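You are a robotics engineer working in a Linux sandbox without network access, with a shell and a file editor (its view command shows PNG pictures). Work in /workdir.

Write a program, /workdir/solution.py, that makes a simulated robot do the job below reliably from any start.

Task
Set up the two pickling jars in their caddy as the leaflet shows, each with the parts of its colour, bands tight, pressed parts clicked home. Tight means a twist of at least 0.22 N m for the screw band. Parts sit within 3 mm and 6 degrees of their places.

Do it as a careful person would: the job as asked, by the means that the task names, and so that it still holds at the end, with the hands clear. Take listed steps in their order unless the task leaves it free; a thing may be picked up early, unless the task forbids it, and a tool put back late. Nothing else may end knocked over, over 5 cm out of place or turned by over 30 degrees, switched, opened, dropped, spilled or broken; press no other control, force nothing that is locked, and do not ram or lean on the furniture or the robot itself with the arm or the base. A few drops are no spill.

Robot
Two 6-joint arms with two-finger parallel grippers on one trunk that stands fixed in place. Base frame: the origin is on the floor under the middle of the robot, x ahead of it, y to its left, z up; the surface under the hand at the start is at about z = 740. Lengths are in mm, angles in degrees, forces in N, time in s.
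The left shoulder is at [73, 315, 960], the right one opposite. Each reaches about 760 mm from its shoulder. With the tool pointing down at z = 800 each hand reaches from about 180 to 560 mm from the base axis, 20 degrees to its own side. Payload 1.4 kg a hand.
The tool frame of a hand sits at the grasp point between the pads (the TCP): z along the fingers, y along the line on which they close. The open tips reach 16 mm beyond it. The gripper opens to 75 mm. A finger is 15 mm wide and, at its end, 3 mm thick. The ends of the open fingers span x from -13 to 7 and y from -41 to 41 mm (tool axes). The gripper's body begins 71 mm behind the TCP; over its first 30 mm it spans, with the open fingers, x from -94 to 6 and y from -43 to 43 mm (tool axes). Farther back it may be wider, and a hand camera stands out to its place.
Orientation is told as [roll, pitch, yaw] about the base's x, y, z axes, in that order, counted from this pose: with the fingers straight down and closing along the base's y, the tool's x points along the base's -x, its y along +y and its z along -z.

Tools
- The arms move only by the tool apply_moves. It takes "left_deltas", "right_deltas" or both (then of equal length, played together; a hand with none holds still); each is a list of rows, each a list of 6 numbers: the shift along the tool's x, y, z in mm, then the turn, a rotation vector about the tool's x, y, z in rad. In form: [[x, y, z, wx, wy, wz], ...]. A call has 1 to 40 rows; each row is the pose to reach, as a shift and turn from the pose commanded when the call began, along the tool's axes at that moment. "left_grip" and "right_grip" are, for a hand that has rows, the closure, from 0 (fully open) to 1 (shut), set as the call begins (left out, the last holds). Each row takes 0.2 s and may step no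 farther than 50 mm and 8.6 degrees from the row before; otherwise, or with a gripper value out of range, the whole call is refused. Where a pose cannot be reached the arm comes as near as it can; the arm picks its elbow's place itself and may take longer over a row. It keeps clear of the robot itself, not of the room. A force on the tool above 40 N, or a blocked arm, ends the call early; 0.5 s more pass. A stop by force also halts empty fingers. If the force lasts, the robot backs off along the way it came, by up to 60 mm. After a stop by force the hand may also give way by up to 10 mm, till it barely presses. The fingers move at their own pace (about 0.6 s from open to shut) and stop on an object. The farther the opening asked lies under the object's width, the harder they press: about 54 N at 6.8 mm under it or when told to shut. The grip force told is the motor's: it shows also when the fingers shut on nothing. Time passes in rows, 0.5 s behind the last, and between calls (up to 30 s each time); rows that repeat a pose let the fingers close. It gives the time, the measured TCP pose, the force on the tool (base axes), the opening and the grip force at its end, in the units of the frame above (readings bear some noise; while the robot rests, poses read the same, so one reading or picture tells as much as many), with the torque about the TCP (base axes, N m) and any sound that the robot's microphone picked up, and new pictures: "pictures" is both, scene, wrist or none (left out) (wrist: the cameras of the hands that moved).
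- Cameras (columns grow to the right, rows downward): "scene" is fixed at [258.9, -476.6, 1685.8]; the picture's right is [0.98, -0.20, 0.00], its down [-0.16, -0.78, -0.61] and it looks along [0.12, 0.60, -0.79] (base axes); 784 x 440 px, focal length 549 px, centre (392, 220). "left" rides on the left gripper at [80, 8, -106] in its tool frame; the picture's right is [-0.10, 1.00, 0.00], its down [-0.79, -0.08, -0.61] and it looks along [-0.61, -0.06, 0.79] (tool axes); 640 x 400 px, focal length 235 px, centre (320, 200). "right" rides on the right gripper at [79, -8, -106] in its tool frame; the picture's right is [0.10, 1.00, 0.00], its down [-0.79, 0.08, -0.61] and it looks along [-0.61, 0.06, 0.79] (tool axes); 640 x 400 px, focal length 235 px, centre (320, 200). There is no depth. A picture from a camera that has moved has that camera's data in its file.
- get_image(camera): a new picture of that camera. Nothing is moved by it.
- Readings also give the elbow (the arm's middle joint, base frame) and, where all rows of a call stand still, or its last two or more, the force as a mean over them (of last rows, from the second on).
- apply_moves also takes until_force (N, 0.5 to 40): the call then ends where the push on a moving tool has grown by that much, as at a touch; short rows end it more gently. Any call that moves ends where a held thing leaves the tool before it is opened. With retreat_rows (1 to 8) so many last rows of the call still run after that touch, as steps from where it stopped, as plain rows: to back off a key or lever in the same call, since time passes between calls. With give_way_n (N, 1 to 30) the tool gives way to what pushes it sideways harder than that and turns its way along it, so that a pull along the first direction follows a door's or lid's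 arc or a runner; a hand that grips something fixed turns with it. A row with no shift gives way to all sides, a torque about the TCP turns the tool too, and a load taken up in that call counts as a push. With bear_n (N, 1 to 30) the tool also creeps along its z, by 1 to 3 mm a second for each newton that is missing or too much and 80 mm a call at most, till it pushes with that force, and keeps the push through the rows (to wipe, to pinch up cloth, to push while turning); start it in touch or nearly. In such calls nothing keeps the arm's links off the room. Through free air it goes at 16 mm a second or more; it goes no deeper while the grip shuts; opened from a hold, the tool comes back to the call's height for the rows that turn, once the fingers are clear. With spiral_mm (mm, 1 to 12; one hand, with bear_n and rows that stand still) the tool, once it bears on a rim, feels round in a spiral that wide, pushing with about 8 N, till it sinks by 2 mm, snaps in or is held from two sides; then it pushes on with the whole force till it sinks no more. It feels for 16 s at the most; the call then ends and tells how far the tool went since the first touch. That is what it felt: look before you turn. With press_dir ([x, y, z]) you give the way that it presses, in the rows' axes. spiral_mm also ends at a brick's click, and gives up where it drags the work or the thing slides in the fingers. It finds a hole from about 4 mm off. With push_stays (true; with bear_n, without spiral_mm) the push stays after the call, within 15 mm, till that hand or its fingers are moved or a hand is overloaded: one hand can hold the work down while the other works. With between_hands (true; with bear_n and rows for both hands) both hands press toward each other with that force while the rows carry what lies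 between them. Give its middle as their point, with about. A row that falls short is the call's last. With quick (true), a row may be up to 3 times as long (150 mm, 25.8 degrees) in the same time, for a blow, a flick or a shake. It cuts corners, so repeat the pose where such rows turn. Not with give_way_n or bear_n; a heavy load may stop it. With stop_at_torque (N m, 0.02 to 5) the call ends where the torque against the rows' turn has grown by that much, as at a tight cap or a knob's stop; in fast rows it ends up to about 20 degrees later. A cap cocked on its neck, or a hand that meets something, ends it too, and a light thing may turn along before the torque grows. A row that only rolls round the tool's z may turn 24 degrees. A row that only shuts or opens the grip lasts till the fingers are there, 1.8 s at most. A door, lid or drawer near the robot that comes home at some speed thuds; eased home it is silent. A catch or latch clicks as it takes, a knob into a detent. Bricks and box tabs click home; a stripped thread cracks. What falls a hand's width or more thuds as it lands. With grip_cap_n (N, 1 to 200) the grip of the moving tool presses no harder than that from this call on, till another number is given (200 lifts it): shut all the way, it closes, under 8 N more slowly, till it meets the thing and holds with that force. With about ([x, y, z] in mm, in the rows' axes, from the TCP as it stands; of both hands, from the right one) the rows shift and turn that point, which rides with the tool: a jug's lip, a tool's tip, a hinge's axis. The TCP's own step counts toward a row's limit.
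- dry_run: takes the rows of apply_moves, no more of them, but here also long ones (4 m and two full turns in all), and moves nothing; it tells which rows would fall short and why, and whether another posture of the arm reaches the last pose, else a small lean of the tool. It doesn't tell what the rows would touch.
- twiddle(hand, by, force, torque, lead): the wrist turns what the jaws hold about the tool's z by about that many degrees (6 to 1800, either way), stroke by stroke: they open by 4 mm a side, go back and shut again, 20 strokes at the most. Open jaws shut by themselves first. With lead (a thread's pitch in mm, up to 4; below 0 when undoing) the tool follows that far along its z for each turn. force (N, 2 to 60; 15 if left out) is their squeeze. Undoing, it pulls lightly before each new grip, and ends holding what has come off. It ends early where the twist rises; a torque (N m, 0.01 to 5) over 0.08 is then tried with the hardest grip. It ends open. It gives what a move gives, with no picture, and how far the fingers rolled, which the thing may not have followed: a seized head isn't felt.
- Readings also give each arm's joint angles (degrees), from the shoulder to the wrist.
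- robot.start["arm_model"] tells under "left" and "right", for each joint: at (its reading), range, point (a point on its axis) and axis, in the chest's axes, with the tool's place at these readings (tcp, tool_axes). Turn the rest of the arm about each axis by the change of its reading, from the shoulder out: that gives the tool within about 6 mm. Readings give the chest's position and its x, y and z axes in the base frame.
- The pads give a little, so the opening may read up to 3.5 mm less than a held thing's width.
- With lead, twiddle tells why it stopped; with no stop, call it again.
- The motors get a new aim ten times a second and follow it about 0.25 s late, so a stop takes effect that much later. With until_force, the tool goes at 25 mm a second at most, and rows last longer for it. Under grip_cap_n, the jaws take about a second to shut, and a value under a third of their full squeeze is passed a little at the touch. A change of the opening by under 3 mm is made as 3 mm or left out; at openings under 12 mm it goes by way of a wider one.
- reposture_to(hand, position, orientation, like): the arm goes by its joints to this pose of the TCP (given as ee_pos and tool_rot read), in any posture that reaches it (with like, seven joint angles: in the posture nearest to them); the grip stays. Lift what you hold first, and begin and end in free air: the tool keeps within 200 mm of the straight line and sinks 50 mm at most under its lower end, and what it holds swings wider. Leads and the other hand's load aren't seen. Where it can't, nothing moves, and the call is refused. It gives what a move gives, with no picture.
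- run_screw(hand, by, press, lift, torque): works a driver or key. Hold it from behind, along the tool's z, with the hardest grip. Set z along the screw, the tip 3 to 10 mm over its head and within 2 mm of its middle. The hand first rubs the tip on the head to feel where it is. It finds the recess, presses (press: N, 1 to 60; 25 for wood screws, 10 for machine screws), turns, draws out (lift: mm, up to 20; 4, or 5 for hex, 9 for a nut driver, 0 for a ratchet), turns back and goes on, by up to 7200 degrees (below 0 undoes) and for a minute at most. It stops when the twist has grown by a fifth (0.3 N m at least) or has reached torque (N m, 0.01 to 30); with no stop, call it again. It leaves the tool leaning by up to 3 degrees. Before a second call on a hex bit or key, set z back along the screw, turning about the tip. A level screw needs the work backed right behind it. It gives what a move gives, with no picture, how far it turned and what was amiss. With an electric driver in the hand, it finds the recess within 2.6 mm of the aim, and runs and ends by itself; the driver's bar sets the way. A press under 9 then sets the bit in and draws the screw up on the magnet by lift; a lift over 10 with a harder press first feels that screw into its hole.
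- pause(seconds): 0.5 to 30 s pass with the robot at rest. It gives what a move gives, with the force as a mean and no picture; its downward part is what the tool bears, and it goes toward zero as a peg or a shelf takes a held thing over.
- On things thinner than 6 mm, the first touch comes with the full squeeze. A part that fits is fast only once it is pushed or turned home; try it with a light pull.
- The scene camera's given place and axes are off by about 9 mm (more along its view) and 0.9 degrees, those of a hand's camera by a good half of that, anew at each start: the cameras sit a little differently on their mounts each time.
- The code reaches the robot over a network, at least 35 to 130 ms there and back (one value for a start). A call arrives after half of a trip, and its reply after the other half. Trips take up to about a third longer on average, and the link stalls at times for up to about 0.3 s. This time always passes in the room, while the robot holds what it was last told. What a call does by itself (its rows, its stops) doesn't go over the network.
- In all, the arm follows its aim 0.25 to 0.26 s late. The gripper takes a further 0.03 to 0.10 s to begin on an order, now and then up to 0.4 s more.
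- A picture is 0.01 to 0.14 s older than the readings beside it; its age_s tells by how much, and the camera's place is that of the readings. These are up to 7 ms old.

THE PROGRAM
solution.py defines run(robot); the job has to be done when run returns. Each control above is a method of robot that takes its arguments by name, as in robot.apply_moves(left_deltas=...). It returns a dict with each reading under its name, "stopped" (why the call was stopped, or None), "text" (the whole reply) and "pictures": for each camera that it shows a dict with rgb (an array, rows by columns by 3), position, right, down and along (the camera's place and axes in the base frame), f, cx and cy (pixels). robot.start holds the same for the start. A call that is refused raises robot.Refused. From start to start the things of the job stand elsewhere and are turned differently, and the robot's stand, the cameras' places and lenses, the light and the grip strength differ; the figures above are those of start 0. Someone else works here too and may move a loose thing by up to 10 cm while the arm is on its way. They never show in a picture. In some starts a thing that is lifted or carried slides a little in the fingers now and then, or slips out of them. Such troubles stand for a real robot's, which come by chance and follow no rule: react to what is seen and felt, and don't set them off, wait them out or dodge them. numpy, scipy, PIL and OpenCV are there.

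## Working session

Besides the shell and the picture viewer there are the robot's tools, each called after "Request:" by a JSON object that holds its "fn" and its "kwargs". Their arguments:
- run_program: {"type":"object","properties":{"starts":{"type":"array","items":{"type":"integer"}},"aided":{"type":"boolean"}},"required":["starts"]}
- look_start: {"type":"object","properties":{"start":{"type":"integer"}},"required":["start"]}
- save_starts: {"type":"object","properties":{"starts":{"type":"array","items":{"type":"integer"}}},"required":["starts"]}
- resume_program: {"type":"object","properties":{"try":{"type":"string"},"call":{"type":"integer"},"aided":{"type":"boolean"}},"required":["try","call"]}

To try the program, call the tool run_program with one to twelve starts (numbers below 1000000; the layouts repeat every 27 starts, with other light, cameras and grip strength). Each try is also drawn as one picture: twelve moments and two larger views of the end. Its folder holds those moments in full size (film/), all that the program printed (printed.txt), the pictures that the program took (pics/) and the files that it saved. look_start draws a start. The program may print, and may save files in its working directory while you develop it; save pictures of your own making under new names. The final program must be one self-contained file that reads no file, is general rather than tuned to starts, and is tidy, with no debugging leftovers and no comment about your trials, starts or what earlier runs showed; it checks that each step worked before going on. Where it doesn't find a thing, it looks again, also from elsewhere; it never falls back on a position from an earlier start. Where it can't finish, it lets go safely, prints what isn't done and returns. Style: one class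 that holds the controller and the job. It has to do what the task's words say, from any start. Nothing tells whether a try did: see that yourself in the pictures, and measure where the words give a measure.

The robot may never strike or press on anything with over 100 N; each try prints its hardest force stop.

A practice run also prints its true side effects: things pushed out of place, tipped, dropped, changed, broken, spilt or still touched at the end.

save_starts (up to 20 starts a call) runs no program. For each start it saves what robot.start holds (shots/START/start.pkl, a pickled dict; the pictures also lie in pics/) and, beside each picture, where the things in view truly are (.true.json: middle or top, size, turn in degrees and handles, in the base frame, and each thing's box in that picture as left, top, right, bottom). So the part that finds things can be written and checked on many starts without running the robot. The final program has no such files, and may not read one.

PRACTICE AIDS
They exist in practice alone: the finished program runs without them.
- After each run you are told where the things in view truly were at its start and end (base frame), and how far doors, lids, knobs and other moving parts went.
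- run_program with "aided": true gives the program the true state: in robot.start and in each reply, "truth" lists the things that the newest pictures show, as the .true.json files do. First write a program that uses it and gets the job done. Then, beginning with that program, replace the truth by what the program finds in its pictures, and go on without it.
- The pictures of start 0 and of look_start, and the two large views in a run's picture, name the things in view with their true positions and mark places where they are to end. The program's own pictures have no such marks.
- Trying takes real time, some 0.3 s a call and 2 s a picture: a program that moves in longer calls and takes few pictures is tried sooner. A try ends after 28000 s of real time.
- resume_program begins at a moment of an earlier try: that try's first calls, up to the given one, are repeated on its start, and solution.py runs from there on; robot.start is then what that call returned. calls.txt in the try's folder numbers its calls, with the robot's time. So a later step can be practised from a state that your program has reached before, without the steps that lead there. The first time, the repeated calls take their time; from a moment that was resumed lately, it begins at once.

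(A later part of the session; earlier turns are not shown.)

```bash
cd /workdir; cat src/d_hand.py src/e_model.py
```

```text
# ---------------------------------------------------------------- the hand

PAD = np.array([-1.0, 0.0, 9.0])
OPEN = 75.0
# Balls that fill the hand, as x, y, z and radius; a finger's y is counted from the face of its pad.
FINGER_BALLS = np.array([
    [4, 1.5, 14, 2], [3, 2.5, 7, 3], [2, 3.5, -2, 4], [1, 4.5, -12, 5], [-2, 8, -27, 8], [-6, 11, -44, 12],
    [-7, 13, -62, 14], [-6, 1.5, 13, 2], [-10, 2, 6, 2.5], [-17, 2.5, -2, 3], [-25, 3, -11, 3.5], [-33, 4, -20, 4],
    [-44, 5, -32, 5], [-58, 5, -45, 6], [-75, 5, -55, 7], [-88, 4, -62, 6], [-25, 8, -40, 9], [-35, 10, -60, 12],
    [-58, 8, -62, 9]])
BODY_BALLS = np.array([[x, y, -86, 18] for x in (-10, -44, -78) for y in (-29, 0, 29)] + [
    [-44, 0, -122, 38], [-44, 0, -166, 42], [87, 0, -115, 25], [55, 0, -135, 18], [20, 0, -140, 18]])
ARM_RADII = np.array([45, 40, 40])


def hand_balls(opening):
    finger = FINGER_BALLS + [0, opening / 2, 0, 0]
    return np.vstack([finger, finger * [1, -1, 1, 1], BODY_BALLS])


def arm_balls(poses):
    """Centres of balls round the wrist and the forearm."""
    elbow, wrist = poses[..., 2, :3, 3], poses[..., 3, :3, 3]
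    return np.stack([wrist, 0.7 * wrist + 0.3 * elbow, 0.4 * wrist + 0.6 * elbow], axis=-2)


def hand_pose(point, yaw, pitch):
    """The tool's pose with the pads at a point; below zero, pitch swings the fingers ahead."""
    return frame(point, spin(2, yaw) @ spin(1, pitch) @ DOWN) @ frame(-PAD)


def raised(T, height):
    return frame(np.multiply.outer(height, UP)) @ T


def joint_margin(geometry, q):
    return np.minimum(q - geometry.limits[:, 0], geometry.limits[:, 1] - q).min(-1)


def trunk_gap(geometry, q, balls):
    """How far the hand stays from the zone that the robot keeps clear round its trunk."""
    P = abs(apply(tool_at(geometry, q), balls[:, :3]))
    return (length(np.maximum(P - TRUNK, 0)) - balls[:, 3]).min(-1) - 32


def paced(geometry, postures, speed):
    """Rows of postures along a path, with a soft start and end, at a speed in mm a row."""
    postures = np.array(postures)
    turns = np.degrees(abs(np.diff(postures, axis=0)))
    shifts = length(np.diff(tool_at(geometry, postures)[:, :3, 3], axis=0))
    way = np.r_[0, np.cumsum(np.max([turns.max(1) / 3, turns.sum(1) / 7, shifts / speed], axis=0) + 1e-6)]
    count = int(way[-1] + min(way[-1], 2) + 1)
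    steps = np.minimum(np.minimum(np.arange(1, count + 1), np.arange(count, 0, -1)), 3)
    return np.column_stack([np.interp(np.cumsum(steps) * way[-1] / steps.sum(), way, q) for q in postures.T])


def subdivided(geometry, start, commands):
    """The commands within the joints' limits, with rows put in where a step would be too long."""
    commands = np.clip(np.vstack([start, commands]), *geometry.limits.T)
    tools = tool_at(geometry, commands)
    steps = pose_to_step(inverse(tools[:-1]) @ tools[1:])
    counts = 1 + np.maximum(length(steps[:, :3]) / 47, length(steps[:, 3:]) / 0.14).astype(int)
    return np.vstack([np.linspace(a, b, count + 1)[1:] for a, b, count in zip(commands, commands[1:], counts)])

# ---------------------------------------------------------------- the job

SIDES = ("left", "right")
COLOURS = ("purple", "orange")
STACK = ("jar", "weight", "lid", "band", "grommet", "airlock", "bell", "cap")
PICKLES = {"purple": "cabbage", "orange": "carrot"}
PLAIN = {"caddy": "brown", "weight": "white", "bell": "white", "band": "metal",
         "tamper": "wood", "holder": "wood", "block": "wood"}
MAP = np.stack(np.meshgrid(np.arange(100, 1200, 10.0), np.arange(-1000, 1000, 10.0), TABLE, indexing="ij"), -1)[:, :, 0]


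# How a part is held: its width, the lowest height of the fingertips, the squeeze, its weight, and the best lean
# of the fingers with its leeway, in degrees. Where it goes: on what and how high; how far above that place it
# meets the mouth, and how far above it the part is let go or comes to rest under the given push.
PARTS = {kind: Record(**dict(zip("width floor squeeze weight lean leeway on height depth rest push".split(), row)))
         for kind, row in {
    "jar": (50, 88, 200, 3.8, -10, 25, "caddy", 10, 24, 0, 2),
    "weight": (13.6, 15, 30, 0.4, -20, 10, "jar", 73.3, 29, 1.5, 0),
    "lid": (23.8, 9, 40, 0, -10, 25, "jar", 97, 5, 0, 6),
    "band": (58, 2.5, 40, 0, -5, 20, "jar", 92.3, 12, 6.2, 4),
    "grommet": (22, 9.5, 6, 0, -10, 20, "lid", 10.5, 7.5, 0.5, 5),
    "airlock": (33, 30, 30, 0, -10, 20, "grommet", 2.5, 14.5, 5, 0),
    "bell": (22, 24, 15, 0, -10, 25, "airlock", 26, 34, 11.5, 0),
    "cap": (39, 2.5, 30, 0, -10, 20, "airlock", 49, 11, 1, 4),
    "tamper": (22, 83, 30, 0.2, -20, 25, "caddy", 10, 24, 0, 2)}.items()}
CLICKING = ("grommet", "airlock", "cap")
TIGHT = 0.4
RELAY = 5
INNER_VIEWS = [(280, 300, 950, -25, 3), (300, 110, 950, -5, 0), (450, 120, 980, -35, -20), (440, 310, 980, -5, -15)]
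OUTER_VIEWS = [(470, 500, 980, 10, -18), (300, 500, 950, 35, 0)]


def ancestors(thing):
    return [thing] + ancestors(thing.parent) if hasattr(thing, "kind") else []


def title(thing):
    return f"{thing.jar} {thing.kind}" if thing.jar else thing.kind


def pad_height(thing, pitch):
    """How high above a part's foot the pads take it."""
    return PARTS[thing.kind].floor + 7 * (abs(np.cos(pitch)) + abs(np.sin(pitch)))


def standing(yaw=0.0):
    return frame(R=spin(2, yaw))


def lying(kind, yaw):
    """A round part on its side, its middle above the origin and its top toward yaw."""
    form = SHAPES[kind]
    return frame(form.radius * UP, spin(2, yaw) @ spin(1, np.pi / 2)) @ frame(-form.middle)


def stances(kind):
    turns = SHAPES[kind].turns
    if kind == "airlock":
        return [lying(kind, yaw) for yaw in np.radians(np.arange(0, 360, 15))]
    return [standing(yaw) for yaw in (np.radians(np.arange(0, 360 / turns, 7.5)) if turns else [0])]


class Mishap(Exception):
    """A move did not go as planned."""


class Pickler:
    """The controller and the job."""

    def __init__(self, robot):
        self.robot = robot
        self.covariance = np.zeros((0, 0))
        self.nodes = []
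        self.arms = [self.new_arm(side, robot.start) for side in SIDES]
        self.things = [self.new_thing(kind, colour) for kind in STACK for colour in COLOURS]
        self.caddy, self.tamper, self.holder = (self.new_thing(kind) for kind in ("caddy", "tamper", "holder"))
        self.things += [self.caddy, self.tamper, self.holder, self.new_thing("block"), self.new_thing("block")]
        self.attach(self.tamper, self.holder, frame(HOLDER_FLOOR * UP), doubt((0.7, 0.7, 0.3), (1.5, 1.5, 0)))
        self.tamper.known = False
        self.leaflet, self.active = None, self.arms[0]
        self.table = np.zeros(MAP.shape[:2], bool)
        self.table_edges = np.zeros((0, 3))

    # ------------------------------------------------------------ the model and its filter

    def new_slot(self, covariance):
        size = len(self.covariance)
        self.covariance = np.pad(self.covariance, (0, len(covariance)))
        self.covariance[size:, size:] = covariance
        return slice(size, size + len(covariance))

    def new_node(self, parent, local, covariance, **rest):
        slot = self.new_slot(covariance)
        self.nodes.append(Record(parent=parent, local=local, slot=slot, loose=np.zeros((6, 6)), **rest))
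        return self.nodes[-1]

    def new_thing(self, kind, colour=None):
        shade = PICKLES[colour] if kind == "jar" else PLAIN.get(kind, colour)
        return self.new_node(None, frame(), np.zeros((6, 6)), kind=kind, jar=colour, shade=shade, form=SHAPES[kind],
                             known=False, sought=False, seen=None, misses=0, fast=False, done=False, faces=np.zeros(4))

    def new_arm(self, side, start):
        geometry = arm_geometry(start["arm_model"][side], np.round(start["chest position"]))
        foot = geometry.points[0]
        base = self.new_node(None, frame(foot), doubt((15, 6, 6), (0.4, 0.8, 0.01)))
        arm = Record(side=side, geometry=geometry, base=base, errors=np.zeros(JOINT_DOUBT.shape), held=None,
                     slot=self.new_slot(np.diag(JOINT_DOUBT.ravel() ** 2)), slack=np.zeros(6), load=np.zeros(3),
                     outward=np.sign(foot[1]), opening=start[side + "_gripper_width"], bias=np.zeros(6), out=False,
                     green=np.array([0.0, -0.18, 4.7]))
        arm.q = arm.command = self.joints_read(arm, start)
        arm.present = arm.q, arm.slack
        picture = start["pictures"][side]
        axes = Rotation.from_matrix(np.c_[picture["right"], picture["down"], picture["along"]]).as_matrix()
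        mount = inverse(tool_at(geometry, arm.q)) @ frame(picture["position"], axes)
        arm.camera = self.new_node(arm, mount, doubt(4, 0.5))
        arm.fingers = self.new_node(arm, frame(), np.zeros((6, 6)), kind="fingers", form=SHAPES["fingers"], shade="dark")
        return arm

    @staticmethod
    def joints_read(arm, reply):
        """The joint readings, sharpened by the finer reading of the tool's position."""
        q = arm.geometry.sign * (np.radians(reply[arm.side + "_joint angles"])[JOINTS] - REST)
        poses = links(arm.geometry, q)
        rates = np.cross(joint_axes(poses), poses[6, :3, 3] - poses[:6, :3, 3])
        return q + rates @ np.linalg.solve(rates.T @ rates + 2e4 * np.eye(3), reply[arm.side + "_ee_pos"] - poses[6, :3, 3])

    def locate(self, node):
        """A node's pose in the base frame, and how the filter's state moves it. An arm stands for its tool."""
        if node is None:
            return np.eye(4), np.zeros((6, len(self.covariance)))
        if hasattr(node, "geometry"):
            T, rates = self.locate(node.base)
            terms = error_terms(node.geometry, node.q, node.load, node.slack)
            poses = T @ frame(-node.geometry.points[0]) @ links(node.geometry, node.q + (terms * node.errors).sum(0))
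            axes = joint_axes(poses)
            screws = np.c_[np.cross(poses[:6, :3, 3], axes), axes].T
            rates[:, node.slot] = (screws[:, None] * terms).reshape(6, -1)
            return poses[6], rates
        T, rates = self.locate(node.parent)
        T = T @ node.local
        rates[:, node.slot] = adjoint(T)
        return T, rates

    def pose(self, node):
        if node is None or hasattr(node, "geometry"):
            return self.locate(node)[0]
        return self.pose(node.parent) @ node.local

    def relative(self, origin, node):
        (A, origin_rates), (B, rates) = self.locate(origin), self.locate(node)
        return inverse(A) @ B, adjoint(inverse(B)) @ (rates - origin_rates)

    def attach(self, thing, parent, local, covariance, loose=np.zeros((6, 6))):
        """Starts a thing's estimate anew, at a pose in its parent's frame; loose is how it may shift unnoticed."""
        thing.parent, thing.local, thing.loose, thing.known, thing.misses = parent, local, loose, True, 0
        self.covariance[thing.slot], self.covariance[:, thing.slot] = 0, 0
        self.covariance[thing.slot, thing.slot] = covariance

    def put_on_table(self, thing, pose, shift, turn):
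        axes = np.kron(np.eye(2), pose[:3, :3])
        turns = bool(thing.form.turns or pose[2, 2] < 0.7)
        self.attach(thing, None, pose, axes.T @ doubt((shift, shift, 0.1), (0.1, 0.1, turn * turns)) @ axes,
                    axes.T @ doubt((3, 3, 0), (0, 0, turns * min(200 / thing.form.radius, 8))) @ axes)

    def assume(self, arm, q, slack):
        """Takes a new posture; the drift of the joints fades with the way gone."""
        keep = np.exp(-abs(q - arm.q).sum() / np.radians(25) - 0.03)
        drift = np.arange(6, 12) + arm.slot.start
        arm.q, arm.slack = q, slack
        arm.errors[1] *= keep
        self.covariance[drift] *= keep
        self.covariance[:, drift] *= keep
        self.covariance[drift, drift] += (1 - keep ** 2) * JOINT_DOUBT[1] ** 2

    def correct(self, origin, node, fitted):
        """The iterated update of the filter by a pose that was fitted to a picture."""
        H, b, total = fitted.H, fitted.b, np.zeros(len(self.covariance))
        for _ in range(3):
            A, rates = self.relative(origin, node)
            gain = self.covariance @ rates.T @ np.linalg.inv(np.eye(6) + H @ rates @ self.covariance @ rates.T)
            change = gain @ (b - H @ (pose_to_step(inverse(fitted.A) @ A) - rates @ total)) - total
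            total += change
            steps = step_to_pose(np.array([change[other.slot] for other in self.nodes]))
            for other, step in zip(self.nodes, steps):
                other.local = other.local @ step
            for arm in self.arms:
                arm.errors += change[arm.slot].reshape(JOINT_DOUBT.shape)
            if abs(change).max() < 0.5:
                break
        self.covariance -= gain @ H @ rates @ self.covariance
        self.covariance = (self.covariance + self.covariance.T) / 2

    # ------------------------------------------------------------ seeing

    def new_view(self, arm, picture):
        view = Record(arm=arm, q=arm.q, slack=arm.slack, opening=arm.opening, rgb=picture["rgb"], f=picture["f"],
                      centre=np.array([picture["cx"], picture["cy"]]) - 0.5, mask=np.zeros(picture["rgb"].shape[:2], bool))
        view.mask = gripper_mask(view, inverse(arm.camera.local), view.opening)
        arm.green = develop(view, arm.green)
        return view

    def recall(self, view):
        """Puts the arm of the model where it stood for a picture, and gives the camera's pose."""
        if view.arm.q is not view.q:
            self.assume(view.arm, view.q, view.slack)
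        return self.pose(view.arm.camera)

    def visible(self, view, thing, points, A):
        """Which points of a thing neither the gripper nor any known thing hides."""
        P = apply(A, points)
        if thing.kind == "fingers":
            return in_sight(view, P, False) & (points[:, 2] > -45)
        at_tool = apply(view.arm.camera.local, P)
        between = (abs(at_tool[:, 1]) < view.opening / 2 + 1) & (length(at_tool) < 60)
        seen = in_sight(view, P, ~between)
        camera = self.pose(view.arm.camera)
        for other in self.things:
            if other.known and seen.any():
                B = inverse(A) if other is thing else inverse(self.pose(other)) @ camera
                seen[seen] = ~hidden(other.form, apply(B, P[seen]), B[:3, 3])
        return seen

    def observe(self, view, thing, start=None):
        """Fits a thing to a picture and learns from it. True if it's there, False if not, None if out of sight."""
        expected, rates = self.relative(view.arm.camera, thing)
        spread = rates @ self.covariance @ rates.T

        def attempt(covariance):
            return fit(view, thing.form, thing.shade, expected if start is None else start, expected, covariance,
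                       lambda points, A: self.visible(view, thing, points, A))

        fitted = attempt(spread)
        if fitted and thing.loose.any() and fitted.count > 40:
            shifted = attempt(spread + thing.loose)
            if shifted and shifted.good and shifted.support > fitted.support + 0.02 and (
                    not fitted.good or misfit(shifted, expected, spread) > 25):
                fitted = shifted
                self.covariance[thing.slot, thing.slot] += thing.loose
        thing.fitted = fitted
        if not fitted or not fitted.good:
            return False if fitted else None
        self.correct(view.arm.camera, thing, fitted)
        if thing.kind == "jar":
            self.read_label(view, thing)
        return True

    def observe_all(self, view):
        """Fits the things that appear large enough, the largest first, and notes which were seen."""
        camera = self.recall(view)
        for thing in self.things:
            thing.seen, thing.size = None, thing.form.bound * view.f / length(self.pose(thing)[:3, 3] - camera[:3, 3])
        for thing in sorted(self.things, key=lambda thing: -thing.size):
            if thing.known and thing.size > 7 and not (thing.done and thing.kind in ("weight", "bell")):
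                thing.seen = self.observe(view, thing)

    def read_label(self, view, jar):
        """Gathers for each face of a jar how surely it shows the label, a band lighter than the strips beside it."""
        A = self.relative(view.arm.camera, jar)[0]
        spots = LABEL + np.array([[[x, 0, z] for x in np.linspace(-16, 16, 13)] for z in (-16, -8, 8, 16)])
        for face in range(4):
            eye = inverse(A @ standing(face * np.pi / 2))[:3, 3] - LABEL
            points = spots @ spin(2, face * np.pi / 2).T
            seen = self.visible(view, jar, points.reshape(-1, 3), A).reshape(4, -1).all(0)
            if -eye[1] > 0.3 * length(eye) and seen.sum() > 3:
                light = np.log(sample(view.rgb, project(view, apply(A, points[:, seen])))[..., 1:] + 4).mean(-1)
                contrast = min(np.median(light[1] - light[0]), np.median(light[2] - light[3]))
                jar.faces[face] = np.clip(jar.faces[face] + np.clip(contrast / 0.15 - 1.3, -1, 1) * seen.mean(), -4, 4)

    def face_label(self, jar):
        """Turns a jar's frame to its likeliest label, and tells whether that is sure."""
        best = jar.faces.argmax()
        turn = adjoint(standing(best * np.pi / 2))
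        jar.local, jar.faces = jar.local @ standing(best * np.pi / 2), np.roll(jar.faces, -best)
        jar.loose = turn.T @ jar.loose @ turn
        self.covariance[jar.slot] = turn.T @ self.covariance[jar.slot]
        self.covariance[:, jar.slot] = self.covariance[:, jar.slot] @ turn
        return jar.faces[0] - jar.faces[1:].max() > 1.4

    def covered(self, view, camera, leaflet_too):
        """The pixels taken by the gripper, by known things and, if asked, by the leaflet."""
        image = np.zeros(view.mask.shape, np.uint8)
        for thing in self.things:
            if thing.known:
                image |= silhouette(view, patches(thing.form.hull), inverse(camera) @ self.pose(thing))
        if leaflet_too and self.leaflet is not None:
            image |= silhouette(view, [(np.vstack([LEAFLET, LEAFLET * [1, 1, 0]]), 1)], inverse(camera) @ self.leaflet)
        return grown(image, 2) | view.mask

    def find_caddy(self, views):
        """Finds the caddy in pictures of cameras that may still be far off, and sets those right by it."""
        caddy, found = self.caddy, []
        for view in views:
            found += sightings(view, self.recall(view), caddy.form, caddy.shade, stances("caddy"), view.mask)
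        found = sorted((s for s in found if s.overlap > 0.65), key=lambda s: -s.overlap * s.shown ** 2)
        for s in found:
            s.pose = inverse(s.camera) @ s.pose
        for s in found:
            pose = self.recall(s.view) @ s.pose
            ways = [s.pose, s.pose @ standing(np.pi)]
            if not caddy.known:
                votes = [sum(sample(tint(s.view, colour), project(s.view, apply(A, np.array(list(product(
                    x + np.arange(-20, 21, 5), TAG_Y + np.arange(-20, 21, 4), [34])))))[None]).mean()
                    * (colour == "purple") for colour, x in POCKETS.items()) for A in ways]
                if max(votes) > 25:
                    start = ways[np.argmax(votes)]
                    pose = self.recall(s.view) @ start
                    self.put_on_table(caddy, frame([*pose[:2, 3], TABLE], spin(2, heading(pose[:3, 0]))), 40, 10)
                    caddy.known = bool(self.observe(s.view, caddy, start))
            elif length(pose[:2, 3] - caddy.local[:2, 3]) < 90:
                self.observe(s.view, caddy, ways[int(pose[:3, 0] @ caddy.local[:3, 0] < 0)])

    def map_table(self, views):
        """Marks where the table was seen, and takes the outline of that."""
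        for view in views:
            P = apply(inverse(self.recall(view)), MAP)
            green = sample(tint(view, "table"), project(view, P)) > 200
            self.table |= green & in_sight(view, P) & (length(P) < 1000)
        solid_part = cv2.morphologyEx(np.uint8(self.table), cv2.MORPH_OPEN, np.ones((5, 5), np.uint8))
        _, labels, boxes, _ = cv2.connectedComponentsWithStats(solid_part)
        if len(boxes) > 1:
            cells = np.float32(MAP[labels == 1 + boxes[1:, 4].argmax()][:, :2])
            box = cv2.boxPoints(cv2.minAreaRect(cells)).astype(float)
            middles = (box + np.roll(box, 1, axis=0)) / 2
            normals = (middles - box.mean(0)) / length(middles - box.mean(0))[:, None]
            self.table_edges = np.c_[normals, (normals * middles).sum(1)]

    def on_table(self, points):
        """How far points lie inside the table's outline."""
        return (self.table_edges[:, 2] - points[..., :2] @ self.table_edges[:, :2].T).min(-1)

    def find_leaflet(self, views):
        """Searches the pose at which the leaflet's margin is white, with no white just beyond it."""
        across, up = LEAFLET[0] - LEAFLET[1], LEAFLET[2] - LEAFLET[1]

        def border(inset):
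            u, v = np.array([(a, b) for a, b in product(np.linspace(0, 1, 9), np.linspace(0, 1, 5))
                             if a in (0, 1) or b == 0]).T[:, :, None]
            return (LEAFLET[1] + u * across + v * up
                    + inset * ((1 - 2 * u) * across / length(across) + (1 - 2 * v) * up / length(up)))

        cameras = [inverse(self.recall(view)) for view in views]
        best, spans = np.array([750, self.pose(self.caddy)[1, 3], 0]), np.array([300, 360, 1.2])
        for count, gap in ((25, 30), (9, 14), (9, 8), (9, 5)):
            grid = best + spans * np.array(list(product(np.linspace(-1, 1, count), repeat=3)))
            poses = frame(np.c_[grid[:, :2], np.full(len(grid), TABLE)], spin(2, grid[:, 2]))
            score = np.zeros(len(grid))
            for sign in (1, -1):
                points = apply(poses, border(sign * gap)).astype(np.float32)
                for view, camera in zip(views, cameras):
                    P = apply(camera.astype(np.float32), points)
                    score += sign * (in_sight(view, P) * (sample(tint(view, "white"), project(view, P)) - 100)).sum(1)
            best, spans = grid[score.argmax()], spans * 3 / (count - 1)
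        self.leaflet = poses[score.argmax()]

    def find(self, wanted, views):
        """Looks for things on the table; each goes to the spot at which most pictures show its shape."""
        groups = {(thing.kind, thing.shade): [] for thing in wanted}
        for view in views:
            camera = self.recall(view)
            covers = [self.covered(view, camera, leaflet_too) for leaflet_too in (False, True)]
            for (kind, shade), found in groups.items():
                form = SHAPES["stand" if kind == "holder" and self.tamper.parent is self.holder else kind]
                found += sightings(view, camera, form, shade, stances(kind), covers[shade in ("white", "metal", "wood")])
        choices = []
        for key, found in groups.items():
            for s in found:
                s.spot = apply(s.pose, SHAPES[key[0]].middle[None])[0]
                s.worth = (s.overlap - 0.3) ** 2 * s.shown * min(s.area / 200, 1)
            choices += [(s.overlap > 0.6, sum(t.worth for t in found if length(t.spot - s.spot) < 15) + s.worth, key, s)
                        for s in found if (s.overlap > 0.6 or key[0] == "airlock") and self.on_table(s.spot) > 0]
        for *_, key, s in sorted(choices, key=lambda choice: choice[:2], reverse=True):
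            thing = next((t for t in wanted if not t.known and (t.kind, t.shade) == key), None)
            room = self.room(np.vstack([s.spot, apply(s.pose, corners(SHAPES[key[0]]))]), [t for t in self.things if t.known])
            if thing and room[0] > 6 and room.min() > -4:
                self.recall(s.view)
                before, thing.faces = thing.local if thing.local[2, 3] else s.pose, np.zeros(4)
                if thing is self.caddy and s.pose[:3, 0] @ before[:3, 0] < 0:
                    s.pose = s.pose @ standing(np.pi)
                self.put_on_table(thing, s.pose, 5, 8)
                if self.observe(s.view, thing, inverse(s.camera) @ s.pose):
                    self.mark(thing, True)
                else:
                    thing.known, thing.local = False, before

    def room(self, points, things):
        """The distance of points from the nearest of these things."""
        result = np.full(points.shape[:-1], 1e3)
        for thing in things:
            result = np.minimum(result, distance(thing.form, apply(inverse(self.pose(thing)), points)))
        return result

    def missing(self):
        return [thing for thing in self.things if not thing.known and thing.parent is None]

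    def mark(self, thing, known):
        """Notes a thing as found or as lost, with all that sits on it."""
        for other in self.things:
            if thing in ancestors(other):
                other.known, other.sought = known, False

    def follow_changes(self, view):
        """Gives up the places of things that a picture doesn't show there, and looks for all that is missing."""
        camera = self.recall(view)
        for thing in self.things:
            if thing.seen:
                thing.misses = 0
            elif thing.seen is False and thing.parent is None and thing.fitted.count > 30:
                place = (silhouette(view, thing.form.tinted, inverse(camera) @ thing.local) > 0) & ~view.mask
                bare = place.sum() > 40 and tint(view, "table")[place].mean() > 150
                thing.misses += 3 if bare else thing.size > 25 and thing.fitted.coloured < 0.4
                self.mark(thing, thing.misses < 3)
        if self.missing():
            self.find(self.missing(), [view])

    def make_sense(self, views):
        """Builds the model from the pictures of the survey."""
        for view in views:
            self.observe(view, view.arm.fingers)
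        for view in views:
            view.mask = gripper_mask(view, inverse(view.arm.camera.local), view.opening)
        self.find_caddy(views)
        if not self.caddy.known:
            return
        self.map_table(views)
        self.find_leaflet(views)
        for coloured in (False, False, True, True):
            wanted = [thing for thing in self.missing() if coloured or thing.shade not in COLOURS]
            if wanted:
                self.find(wanted, views)
                for view in views:
                    self.observe_all(view)
        self.table[:] = False
        self.map_table(views)
        self.find_leaflet(views)
```

```bash
cd /workdir; cat src/f_move.py src/g_plan.py
```

```text
    # ------------------------------------------------------------ moving

    def take(self, reply):
        """Takes in the readings of a reply."""
        for arm in self.arms:
            q = self.joints_read(arm, reply)
            if abs(q - arm.q).max() > 0.002 or arm is self.active:
                self.assume(arm, q, np.clip(arm.slack + (q - arm.q) / np.radians(0.2), -1, 1))
            arm.present, arm.opening = (arm.q, arm.slack), reply[arm.side + "_gripper_width"]
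            arm.force = np.array(reply.get(arm.side + "_mean force", reply[arm.side + "_ft_force"]))
            arm.moment = np.array(reply[arm.side + "_moment"])

    def return_to_present(self):
        """Puts the arms of the model back, after earlier pictures were recalled."""
        for arm in self.arms:
            self.assume(arm, *arm.present)

    def send(self, arm, commands, opening=None, **options):
        """Plays rows of joint commands, in as many calls as they need; gives the last reply."""
        self.active, commands = arm, subdivided(arm.geometry, arm.command, commands)
        if opening is not None:
            options[arm.side + "_grip"] = 1 - opening / OPEN
        for first in range(0, len(commands), 40):
            part = commands[first:first + 40]
            rows = pose_to_step(inverse(tool_at(arm.geometry, arm.command)) @ tool_at(arm.geometry, part))
            reply = self.robot.apply_moves(**{arm.side + "_deltas": rows.tolist()}, **options)
            self.take(reply)
            arm.command = part[-1]
            if reply["stopped"] or "out of reach" in reply["text"]:
                arm.command, arm.bias = arm.q, np.zeros(6)
                if reply["stopped"] and "stop_at_torque" in options:
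                    break
                raise Mishap(reply["stopped"] or "the arm can't get there")
        return reply

    def true_links(self, arm, q):
        errors = (error_terms(arm.geometry, q, arm.load, arm.slack) * arm.errors).sum(-2)
        return self.pose(arm.base) @ frame(-arm.geometry.points[0]) @ links(arm.geometry, q + errors)

    def joints_to(self, arm, T):
        """The joint readings at which the tool truly stands at T."""
        q = true = joints_for(arm.geometry, frame(arm.geometry.points[0]) @ inverse(self.pose(arm.base)) @ T)
        for _ in range(2):
            q = true - (error_terms(arm.geometry, q, arm.load, arm.slack) * arm.errors).sum(-2)
        return q

    def yielding(self, arm, force, point=None, twist=0.0):
        """How far the command has to lead the joints for the tool to exert a force and a twist about the vertical."""
        poses = self.true_links(arm, arm.q)
        point = poses[6, :3, 3] if point is None else point
        return (torques(poses, point, force) + np.multiply.outer(twist, joint_axes(poses)[:, 2])) / STIFFNESS

    def follow(self, arm, postures, speed, **options):
        """Moves through free air along postures, with the command ahead by what friction and load hold back."""
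        path = np.vstack([arm.q, paced(arm.geometry, [arm.q, *postures], speed)])
        lead, commands, run = arm.command - arm.q, [], np.zeros(6)
        for step, q in zip(np.diff(path, axis=0), path[1:]):
            run = np.where(run * step > 0, run, 0) + step
            steady = arm.bias + FRICTION * np.sign(step) - self.yielding(arm, arm.load)
            lead = lead + (steady - lead) * np.minimum(abs(step) / (2 * FRICTION), 1)
            commands.append(q + lead)
        reply = self.send(arm, commands, **options)
        arm.bias = arm.bias + 0.4 * (abs(run) > 4 * FRICTION) * np.clip(path[-1] - arm.q, -0.02, 0.02)
        return reply

    def glide(self, arm, goal, speed=12, **options):
        """Moves the tool along a straight line."""
        start = self.pose(arm)
        step, shares = pose_to_step(inverse(start) @ goal), np.linspace(0, 1, 7)[1:, None]
        postures = self.joints_to(arm, start @ step_to_pose(shares * step))
        if joint_margin(arm.geometry, postures).min() < min(joint_margin(arm.geometry, arm.q), 0) - 0.01:
            raise Mishap("a pose is out of reach")
        return self.follow(arm, postures, speed, **options)

    def settle(self, arm, goal, sideways, upward, tries=4):
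        """Repeats a short move until the held thing's foot, or else the pads, are within these tolerances."""
        point = np.r_[arm.held.local[:3, 3] if arm.held else PAD, 1]
        for _ in range(tries):
            tool = self.pose(arm)
            miss, turn = (tool - goal) @ point, pose_to_step(inverse(tool) @ goal)[3:]
            if length(miss[:2]) < sideways and abs(miss[2]) < upward and length(turn) < 0.025:
                break
            self.glide(arm, goal)

    def grip(self, arm, opening, force=200):
        """Sets the fingers and waits for them."""
        self.send(arm, [arm.command], opening, grip_cap_n=force)
        for _ in range(4):
            before = arm.opening
            self.send(arm, [arm.command] * 2)
            if abs(arm.opening - before) < 0.5:
                break

    def look(self, arm):
        """Takes a picture with a hand's camera and brings the model up to date."""
        view = self.new_view(arm, self.robot.get_image(camera=arm.side)["pictures"][arm.side])
        if arm.opening > OPEN - 1:
            self.observe(view, arm.fingers)
        self.observe_all(view)
        if sum(thing.size * (1 if thing.seen else -1) for thing in self.things if thing.seen is not None) < 0:
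            drift = np.arange(6, 12) + arm.slot.start
            self.covariance[drift, drift] += (8 * JOINT_DOUBT[1]) ** 2
            self.observe_all(view)
        self.follow_changes(view)
        return view

    def clearance(self, arm, q, balls, ignored=(), touched=(), alone=False):
        """The least gap between the arm and its surroundings, for each posture.

        The fingers alone may come near the things in touched, where None stands for the table.
        """
        poses = self.true_links(arm, q)
        P = np.concatenate([apply(poses[..., 6, :, :], balls[:, :3]), arm_balls(poses)], axis=-2)
        radii = np.r_[balls[:, 3], ARM_RADII]
        fingers = np.arange(len(radii)) < 2 * len(FINGER_BALLS)
        gaps = [P[..., 2] - TABLE + 100 * (fingers & (None in touched))]
        gaps += [edge[2] + (100 if abs(edge[1]) > 0.7 else 0) - P[..., :2] @ edge[:2]
                 for edge in self.table_edges if edge[0] > -0.7]
        if self.leaflet is not None:
            x, y, z = np.moveaxis(apply(inverse(self.leaflet), P), -1, 0)
            gaps.append(np.max([0.52 * z - 0.85 * x, abs(y) - LEAFLET[0, 1], z - LEAFLET[2, 2], -x], axis=0) - 8)
        other = self.true_links(self.other(arm), self.other(arm).q)
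        centres = np.vstack([apply(other[6], np.array([[-15, 0, -30], [-44, 0, -100], [60, 0, -115]])), arm_balls(other)])
        gaps += [length(P - centre) - radius for centre, radius in zip(centres, (70, 75, 60, 60, 50, 50)) if not alone]
        gap = np.min(gaps, axis=0)
        for thing in self.things:
            if thing not in ignored and thing is not arm.held:
                T = self.pose(thing)
                near = length(P - apply(T, thing.form.middle[None])) < thing.form.bound + radii + 35
                near &= ~(fingers & (thing in touched))
                if near.any():
                    gap[near] = np.minimum(gap[near], distance(thing.form, apply(inverse(T), P[near])))
        return np.minimum((gap - radii).min(-1), trunk_gap(arm.geometry, q, balls))

    def other(self, arm):
        return self.arms[arm is self.arms[0]]

    def route(self, arm, goal):
        """The shortest clear path to a posture, by way of raised and drawn back postures at both ends."""
        balls = hand_balls(arm.opening)
        if arm.held:
            balls = np.vstack([balls, np.pad(apply(arm.held.local, corners(arm.held.form)), ((0, 0), (0, 1)))])
        ends = np.array([arm.q, goal])
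        tools, gaps = self.true_links(arm, ends)[:, 6], self.clearance(arm, ends, balls)
        tips = tools[:, :3, 3]

        def spare(start, end):
            q = np.linspace(start, end, int(abs(end - start).sum() / 0.04) + 3)
            away = length(self.true_links(arm, q)[:, None, 6, :3, 3] - tips)
            return (self.clearance(arm, q, balls) - np.minimum((gaps - 2 + 0.2 * away).min(1), 22)).min()

        vias = []
        for end, tool in zip(ends, tools):
            inward = (arm.geometry.points[0] - tool[:3, 3]) * [1, 1, 0]
            inward /= length(inward)
            across = np.cross(inward, UP)
            shifts = list(product(range(0, 241, 30), range(0, 241, 40), (0, -0.25)))
            postures = self.joints_to(arm, np.array([
                frame(tool[:3, 3] + up * UP + back * inward, Rotation.from_rotvec(lean * across).as_matrix() @ tool[:3, :3])
                for up, back, lean in shifts]))
            postures[0] = end
            vias.append([Record(q=q, cost=up + 0.8 * back - 300 * lean, end=end, spare=None)
                         for q, (up, back, lean) in zip(postures, shifts)
                         if joint_margin(arm.geometry, q) > 0.05 or up == back == lean == 0])
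        tested = 0
        for a, b in sorted(product(*vias), key=lambda pair: pair[0].cost + pair[1].cost + 60 * length(pair[0].q - pair[1].q)):
            for via in (a, b):
                via.spare = spare(via.end, via.q) if via.spare is None else via.spare
            if min(a.spare, b.spare) > 0:
                if spare(a.q, b.q) > 0:
                    return [a.q, b.q, goal]
                tested += 1
                if tested > 1500:
                    break
        raise Mishap("no clear path")

    def travel(self, arm, goal):
        """Takes the tool to a pose along a clear path, once the other arm is out of the way."""
        if self.other(arm).out:
            self.park(self.other(arm))
        arm.out = True
        self.follow(arm, self.route(arm, self.joints_to(arm, goal)), 25 if arm.held else 40)

    def park(self, arm):
        goal = hand_pose((235, 400 * arm.outward, 985), 0.5 * arm.outward, 0.0)
        self.follow(arm, self.route(arm, self.joints_to(arm, goal)), 40)
        arm.out = False

    # ------------------------------------------------------------ planning

    def grasps(self, thing, pose, kinds, spare, support, leeway):
        """For each arm and each kind of grasp of a part at a pose: its cost, and the tool's best pose for it."""
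        part = PARTS[thing.kind]
        yaws = np.radians(np.arange(0, 360, 360 if thing.form.turns else 15 if pose[2, 2] > 0.7 else 180))
        tools = pose @ standing(yaws[:, None]) @ kinds
        balls = hand_balls(min(part.width + spare, OPEN))
        rise = part.depth - part.rest + 15 if support else 35
        cost = np.full((2,) + tools.shape[:2], np.inf)
        for arm, row in zip(self.arms, cost):
            q = self.joints_to(arm, np.array([tools, raised(tools, rise / 2), raised(tools, rise)]))
            margin = np.degrees(joint_margin(arm.geometry, q).min(0))
            fits = (margin > 6) & (tools[..., 2, 2] < 0.1)
            if fits.any():
                gap = self.clearance(arm, q[:, fits], balls, [thing], [None] + ancestors(support), alone=True).min(0)
                lean = np.degrees(np.arctan2(tools[fits][:, 2, 0], -tools[fits][:, 2, 2]))
                row[fits] = np.where(gap > 3, ramp(gap, 20, 0) ** 2 * 8 + ramp(margin[fits], 25, 0) ** 2 * 3
                                     + ((lean - part.lean) / leeway) ** 2 + (q[0, fits, 5] / 1.6) ** 2
                                     + (q[0, fits, 4] / 0.6) ** 2, np.inf)
        if thing.kind == "band" and support:
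            cost += sum(np.minimum(np.roll(cost, step, axis=1), 20) for step in (-2, -1, 1, 2)) / 8
        return Record(cost=cost.min(1).ravel(), tools=tools[cost.argmin(1), np.arange(len(kinds))].reshape(-1, 4, 4))

    def free_spots(self, thing):
        """Poses on the table, well apart, at which a part could be set down."""
        cells = MAP[::2, ::2].reshape(-1, 3)
        cells = cells[(self.on_table(cells) > 55) & (cells[:, 0] > 230) & (cells[:, 0] < 560) & (abs(cells[:, 1]) < 560)]
        room = self.room(cells + 8 * UP, [t for t in self.things if t is not thing]) - thing.form.bound
        spots = []
        for cell, free in sorted(zip(cells, room), key=lambda pair: -min(pair[1], 45) + abs(pair[0][0] - 380) / 20):
            if free > 12 - thing.form.height / 4 and all(length(cell - spot) > 70 for spot in spots):
                spots.append(cell)
        yaws = heading(self.pose(self.caddy)[:3, 0]) + np.radians(np.arange(0, 360, 30))
        stands = lying(thing.kind, yaws) if thing.kind == "airlock" else standing(yaws[:12 if thing.form.turns else 1])
        return [frame(spot) @ stand for spot in spots for stand in stands]

    def plan(self, thing, away=False):
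        """The next leg of a part's way: to its seat, or to a spot on the table, for a new grasp or to put it away."""
        part, pose, (support, seat) = PARTS[thing.kind], self.pose(thing), self.seat_of(thing)
        sideways = pose[2, 2] < 0.7 or thing.kind == "airlock" and thing.parent is not support
        pitches = np.radians(np.arange(-130, 131, 5) if sideways else np.arange(-45, 21, 5))
        yaws = np.radians(np.arange(0, 360, 15 if thing.form.turns else 360))
        fresh = hand_pose(pad_height(thing, pitches)[:, None] * UP, yaws[:, None], pitches).reshape(-1, 4, 4)
        leeway = 45 if sideways else part.leeway

        def options(kinds, spots):
            return [self.grasps(thing, self.pose(support) @ seat, kinds, 10, support, leeway)] + [
                self.grasps(thing, spot, kinds, 16, None, leeway) for spot in spots]

        if thing.parent in self.arms:
            kinds = inverse(thing.local)[None]
            kinds = kinds if thing.form.turns else standing(np.pi / 2 - heading(kinds[0, :3, 1])) @ kinds
            start = Record(cost=np.array([0 if arm.held is thing else np.inf for arm in self.arms]), tools=[pose] * 2)
        else:
            kinds, start = fresh, self.grasps(thing, pose, fresh, 16, thing.parent, leeway)
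        ends, spots, rest = options(kinds, []), [], [0]
        if away:
            spots = self.free_spots(thing)
            ends, rest = options(kinds, spots), [np.inf] + [0] * len(spots)
        elif (start.cost + ends[0].cost).min() > RELAY + 2 and not self.seated(thing):
            spots = self.free_spots(thing)
            ends = options(kinds, spots)
            costs = np.array([end.cost for end in (ends if kinds is fresh else options(fresh, spots))])
            legs = np.array([(costs + row).min(1) for row in costs]) + RELAY
            rest = np.minimum(legs[0], (legs[1:] + legs[0, 1:, None]).min(0, initial=np.inf))
            rest[0] = 0
        total = np.array([start.cost + end.cost + more for end, more in zip(ends, rest)])
        index, way = np.unravel_index(total.argmin(), total.shape)
        if np.isinf(total[index, way]):
            raise Mishap("there is no way to take it there")
        return Record(arm=self.arms[2 * way // total.shape[1]], grasp=inverse(pose) @ start.tools[way],
                      spot=spots[index - 1] if index else None, tool=ends[index].tools[way], cost=total[index, way])

    def inspect(self, point, eyes, appeal=None):
        """Takes a picture of a point, from a place that appeals and is apart from the earlier ones in eyes."""
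        choices = []
        for arm in self.arms:
            yaws, pitches, ranges = np.array(list(product(range(-75, 76, 25), range(-45, 16, 15), (230, 300, 400)))).T
            R = spin(2, heading(point - arm.geometry.points[0]) + np.radians(yaws)) @ spin(1, np.radians(pitches)) @ DOWN
            places = point - ranges[:, None] * (R @ [-0.3, 0, 0.95])
            tools = frame(places, R) @ frame(-arm.camera.local[:3, 3])
            q = self.joints_to(arm, tools)
            fits = (joint_margin(arm.geometry, q) > 0.15) & (self.clearance(arm, q, hand_balls(OPEN), alone=True) > 40)
            choices += [(min([200, *(length(eye - other) for other in eyes)]) / 150 - far / 400 + 0.2 * (arm is self.active)
                         + (appeal(eye) if appeal else 2 * (eye - point)[2] / far), arm, tool, eye)
                        for tool, eye, far in zip(tools[fits], places[fits], ranges[fits])]
        if choices:
            _, arm, tool, eye = max(choices, key=lambda choice: choice[0])
            eyes.append(eye)
            self.travel(arm, tool)
            self.look(arm)
```

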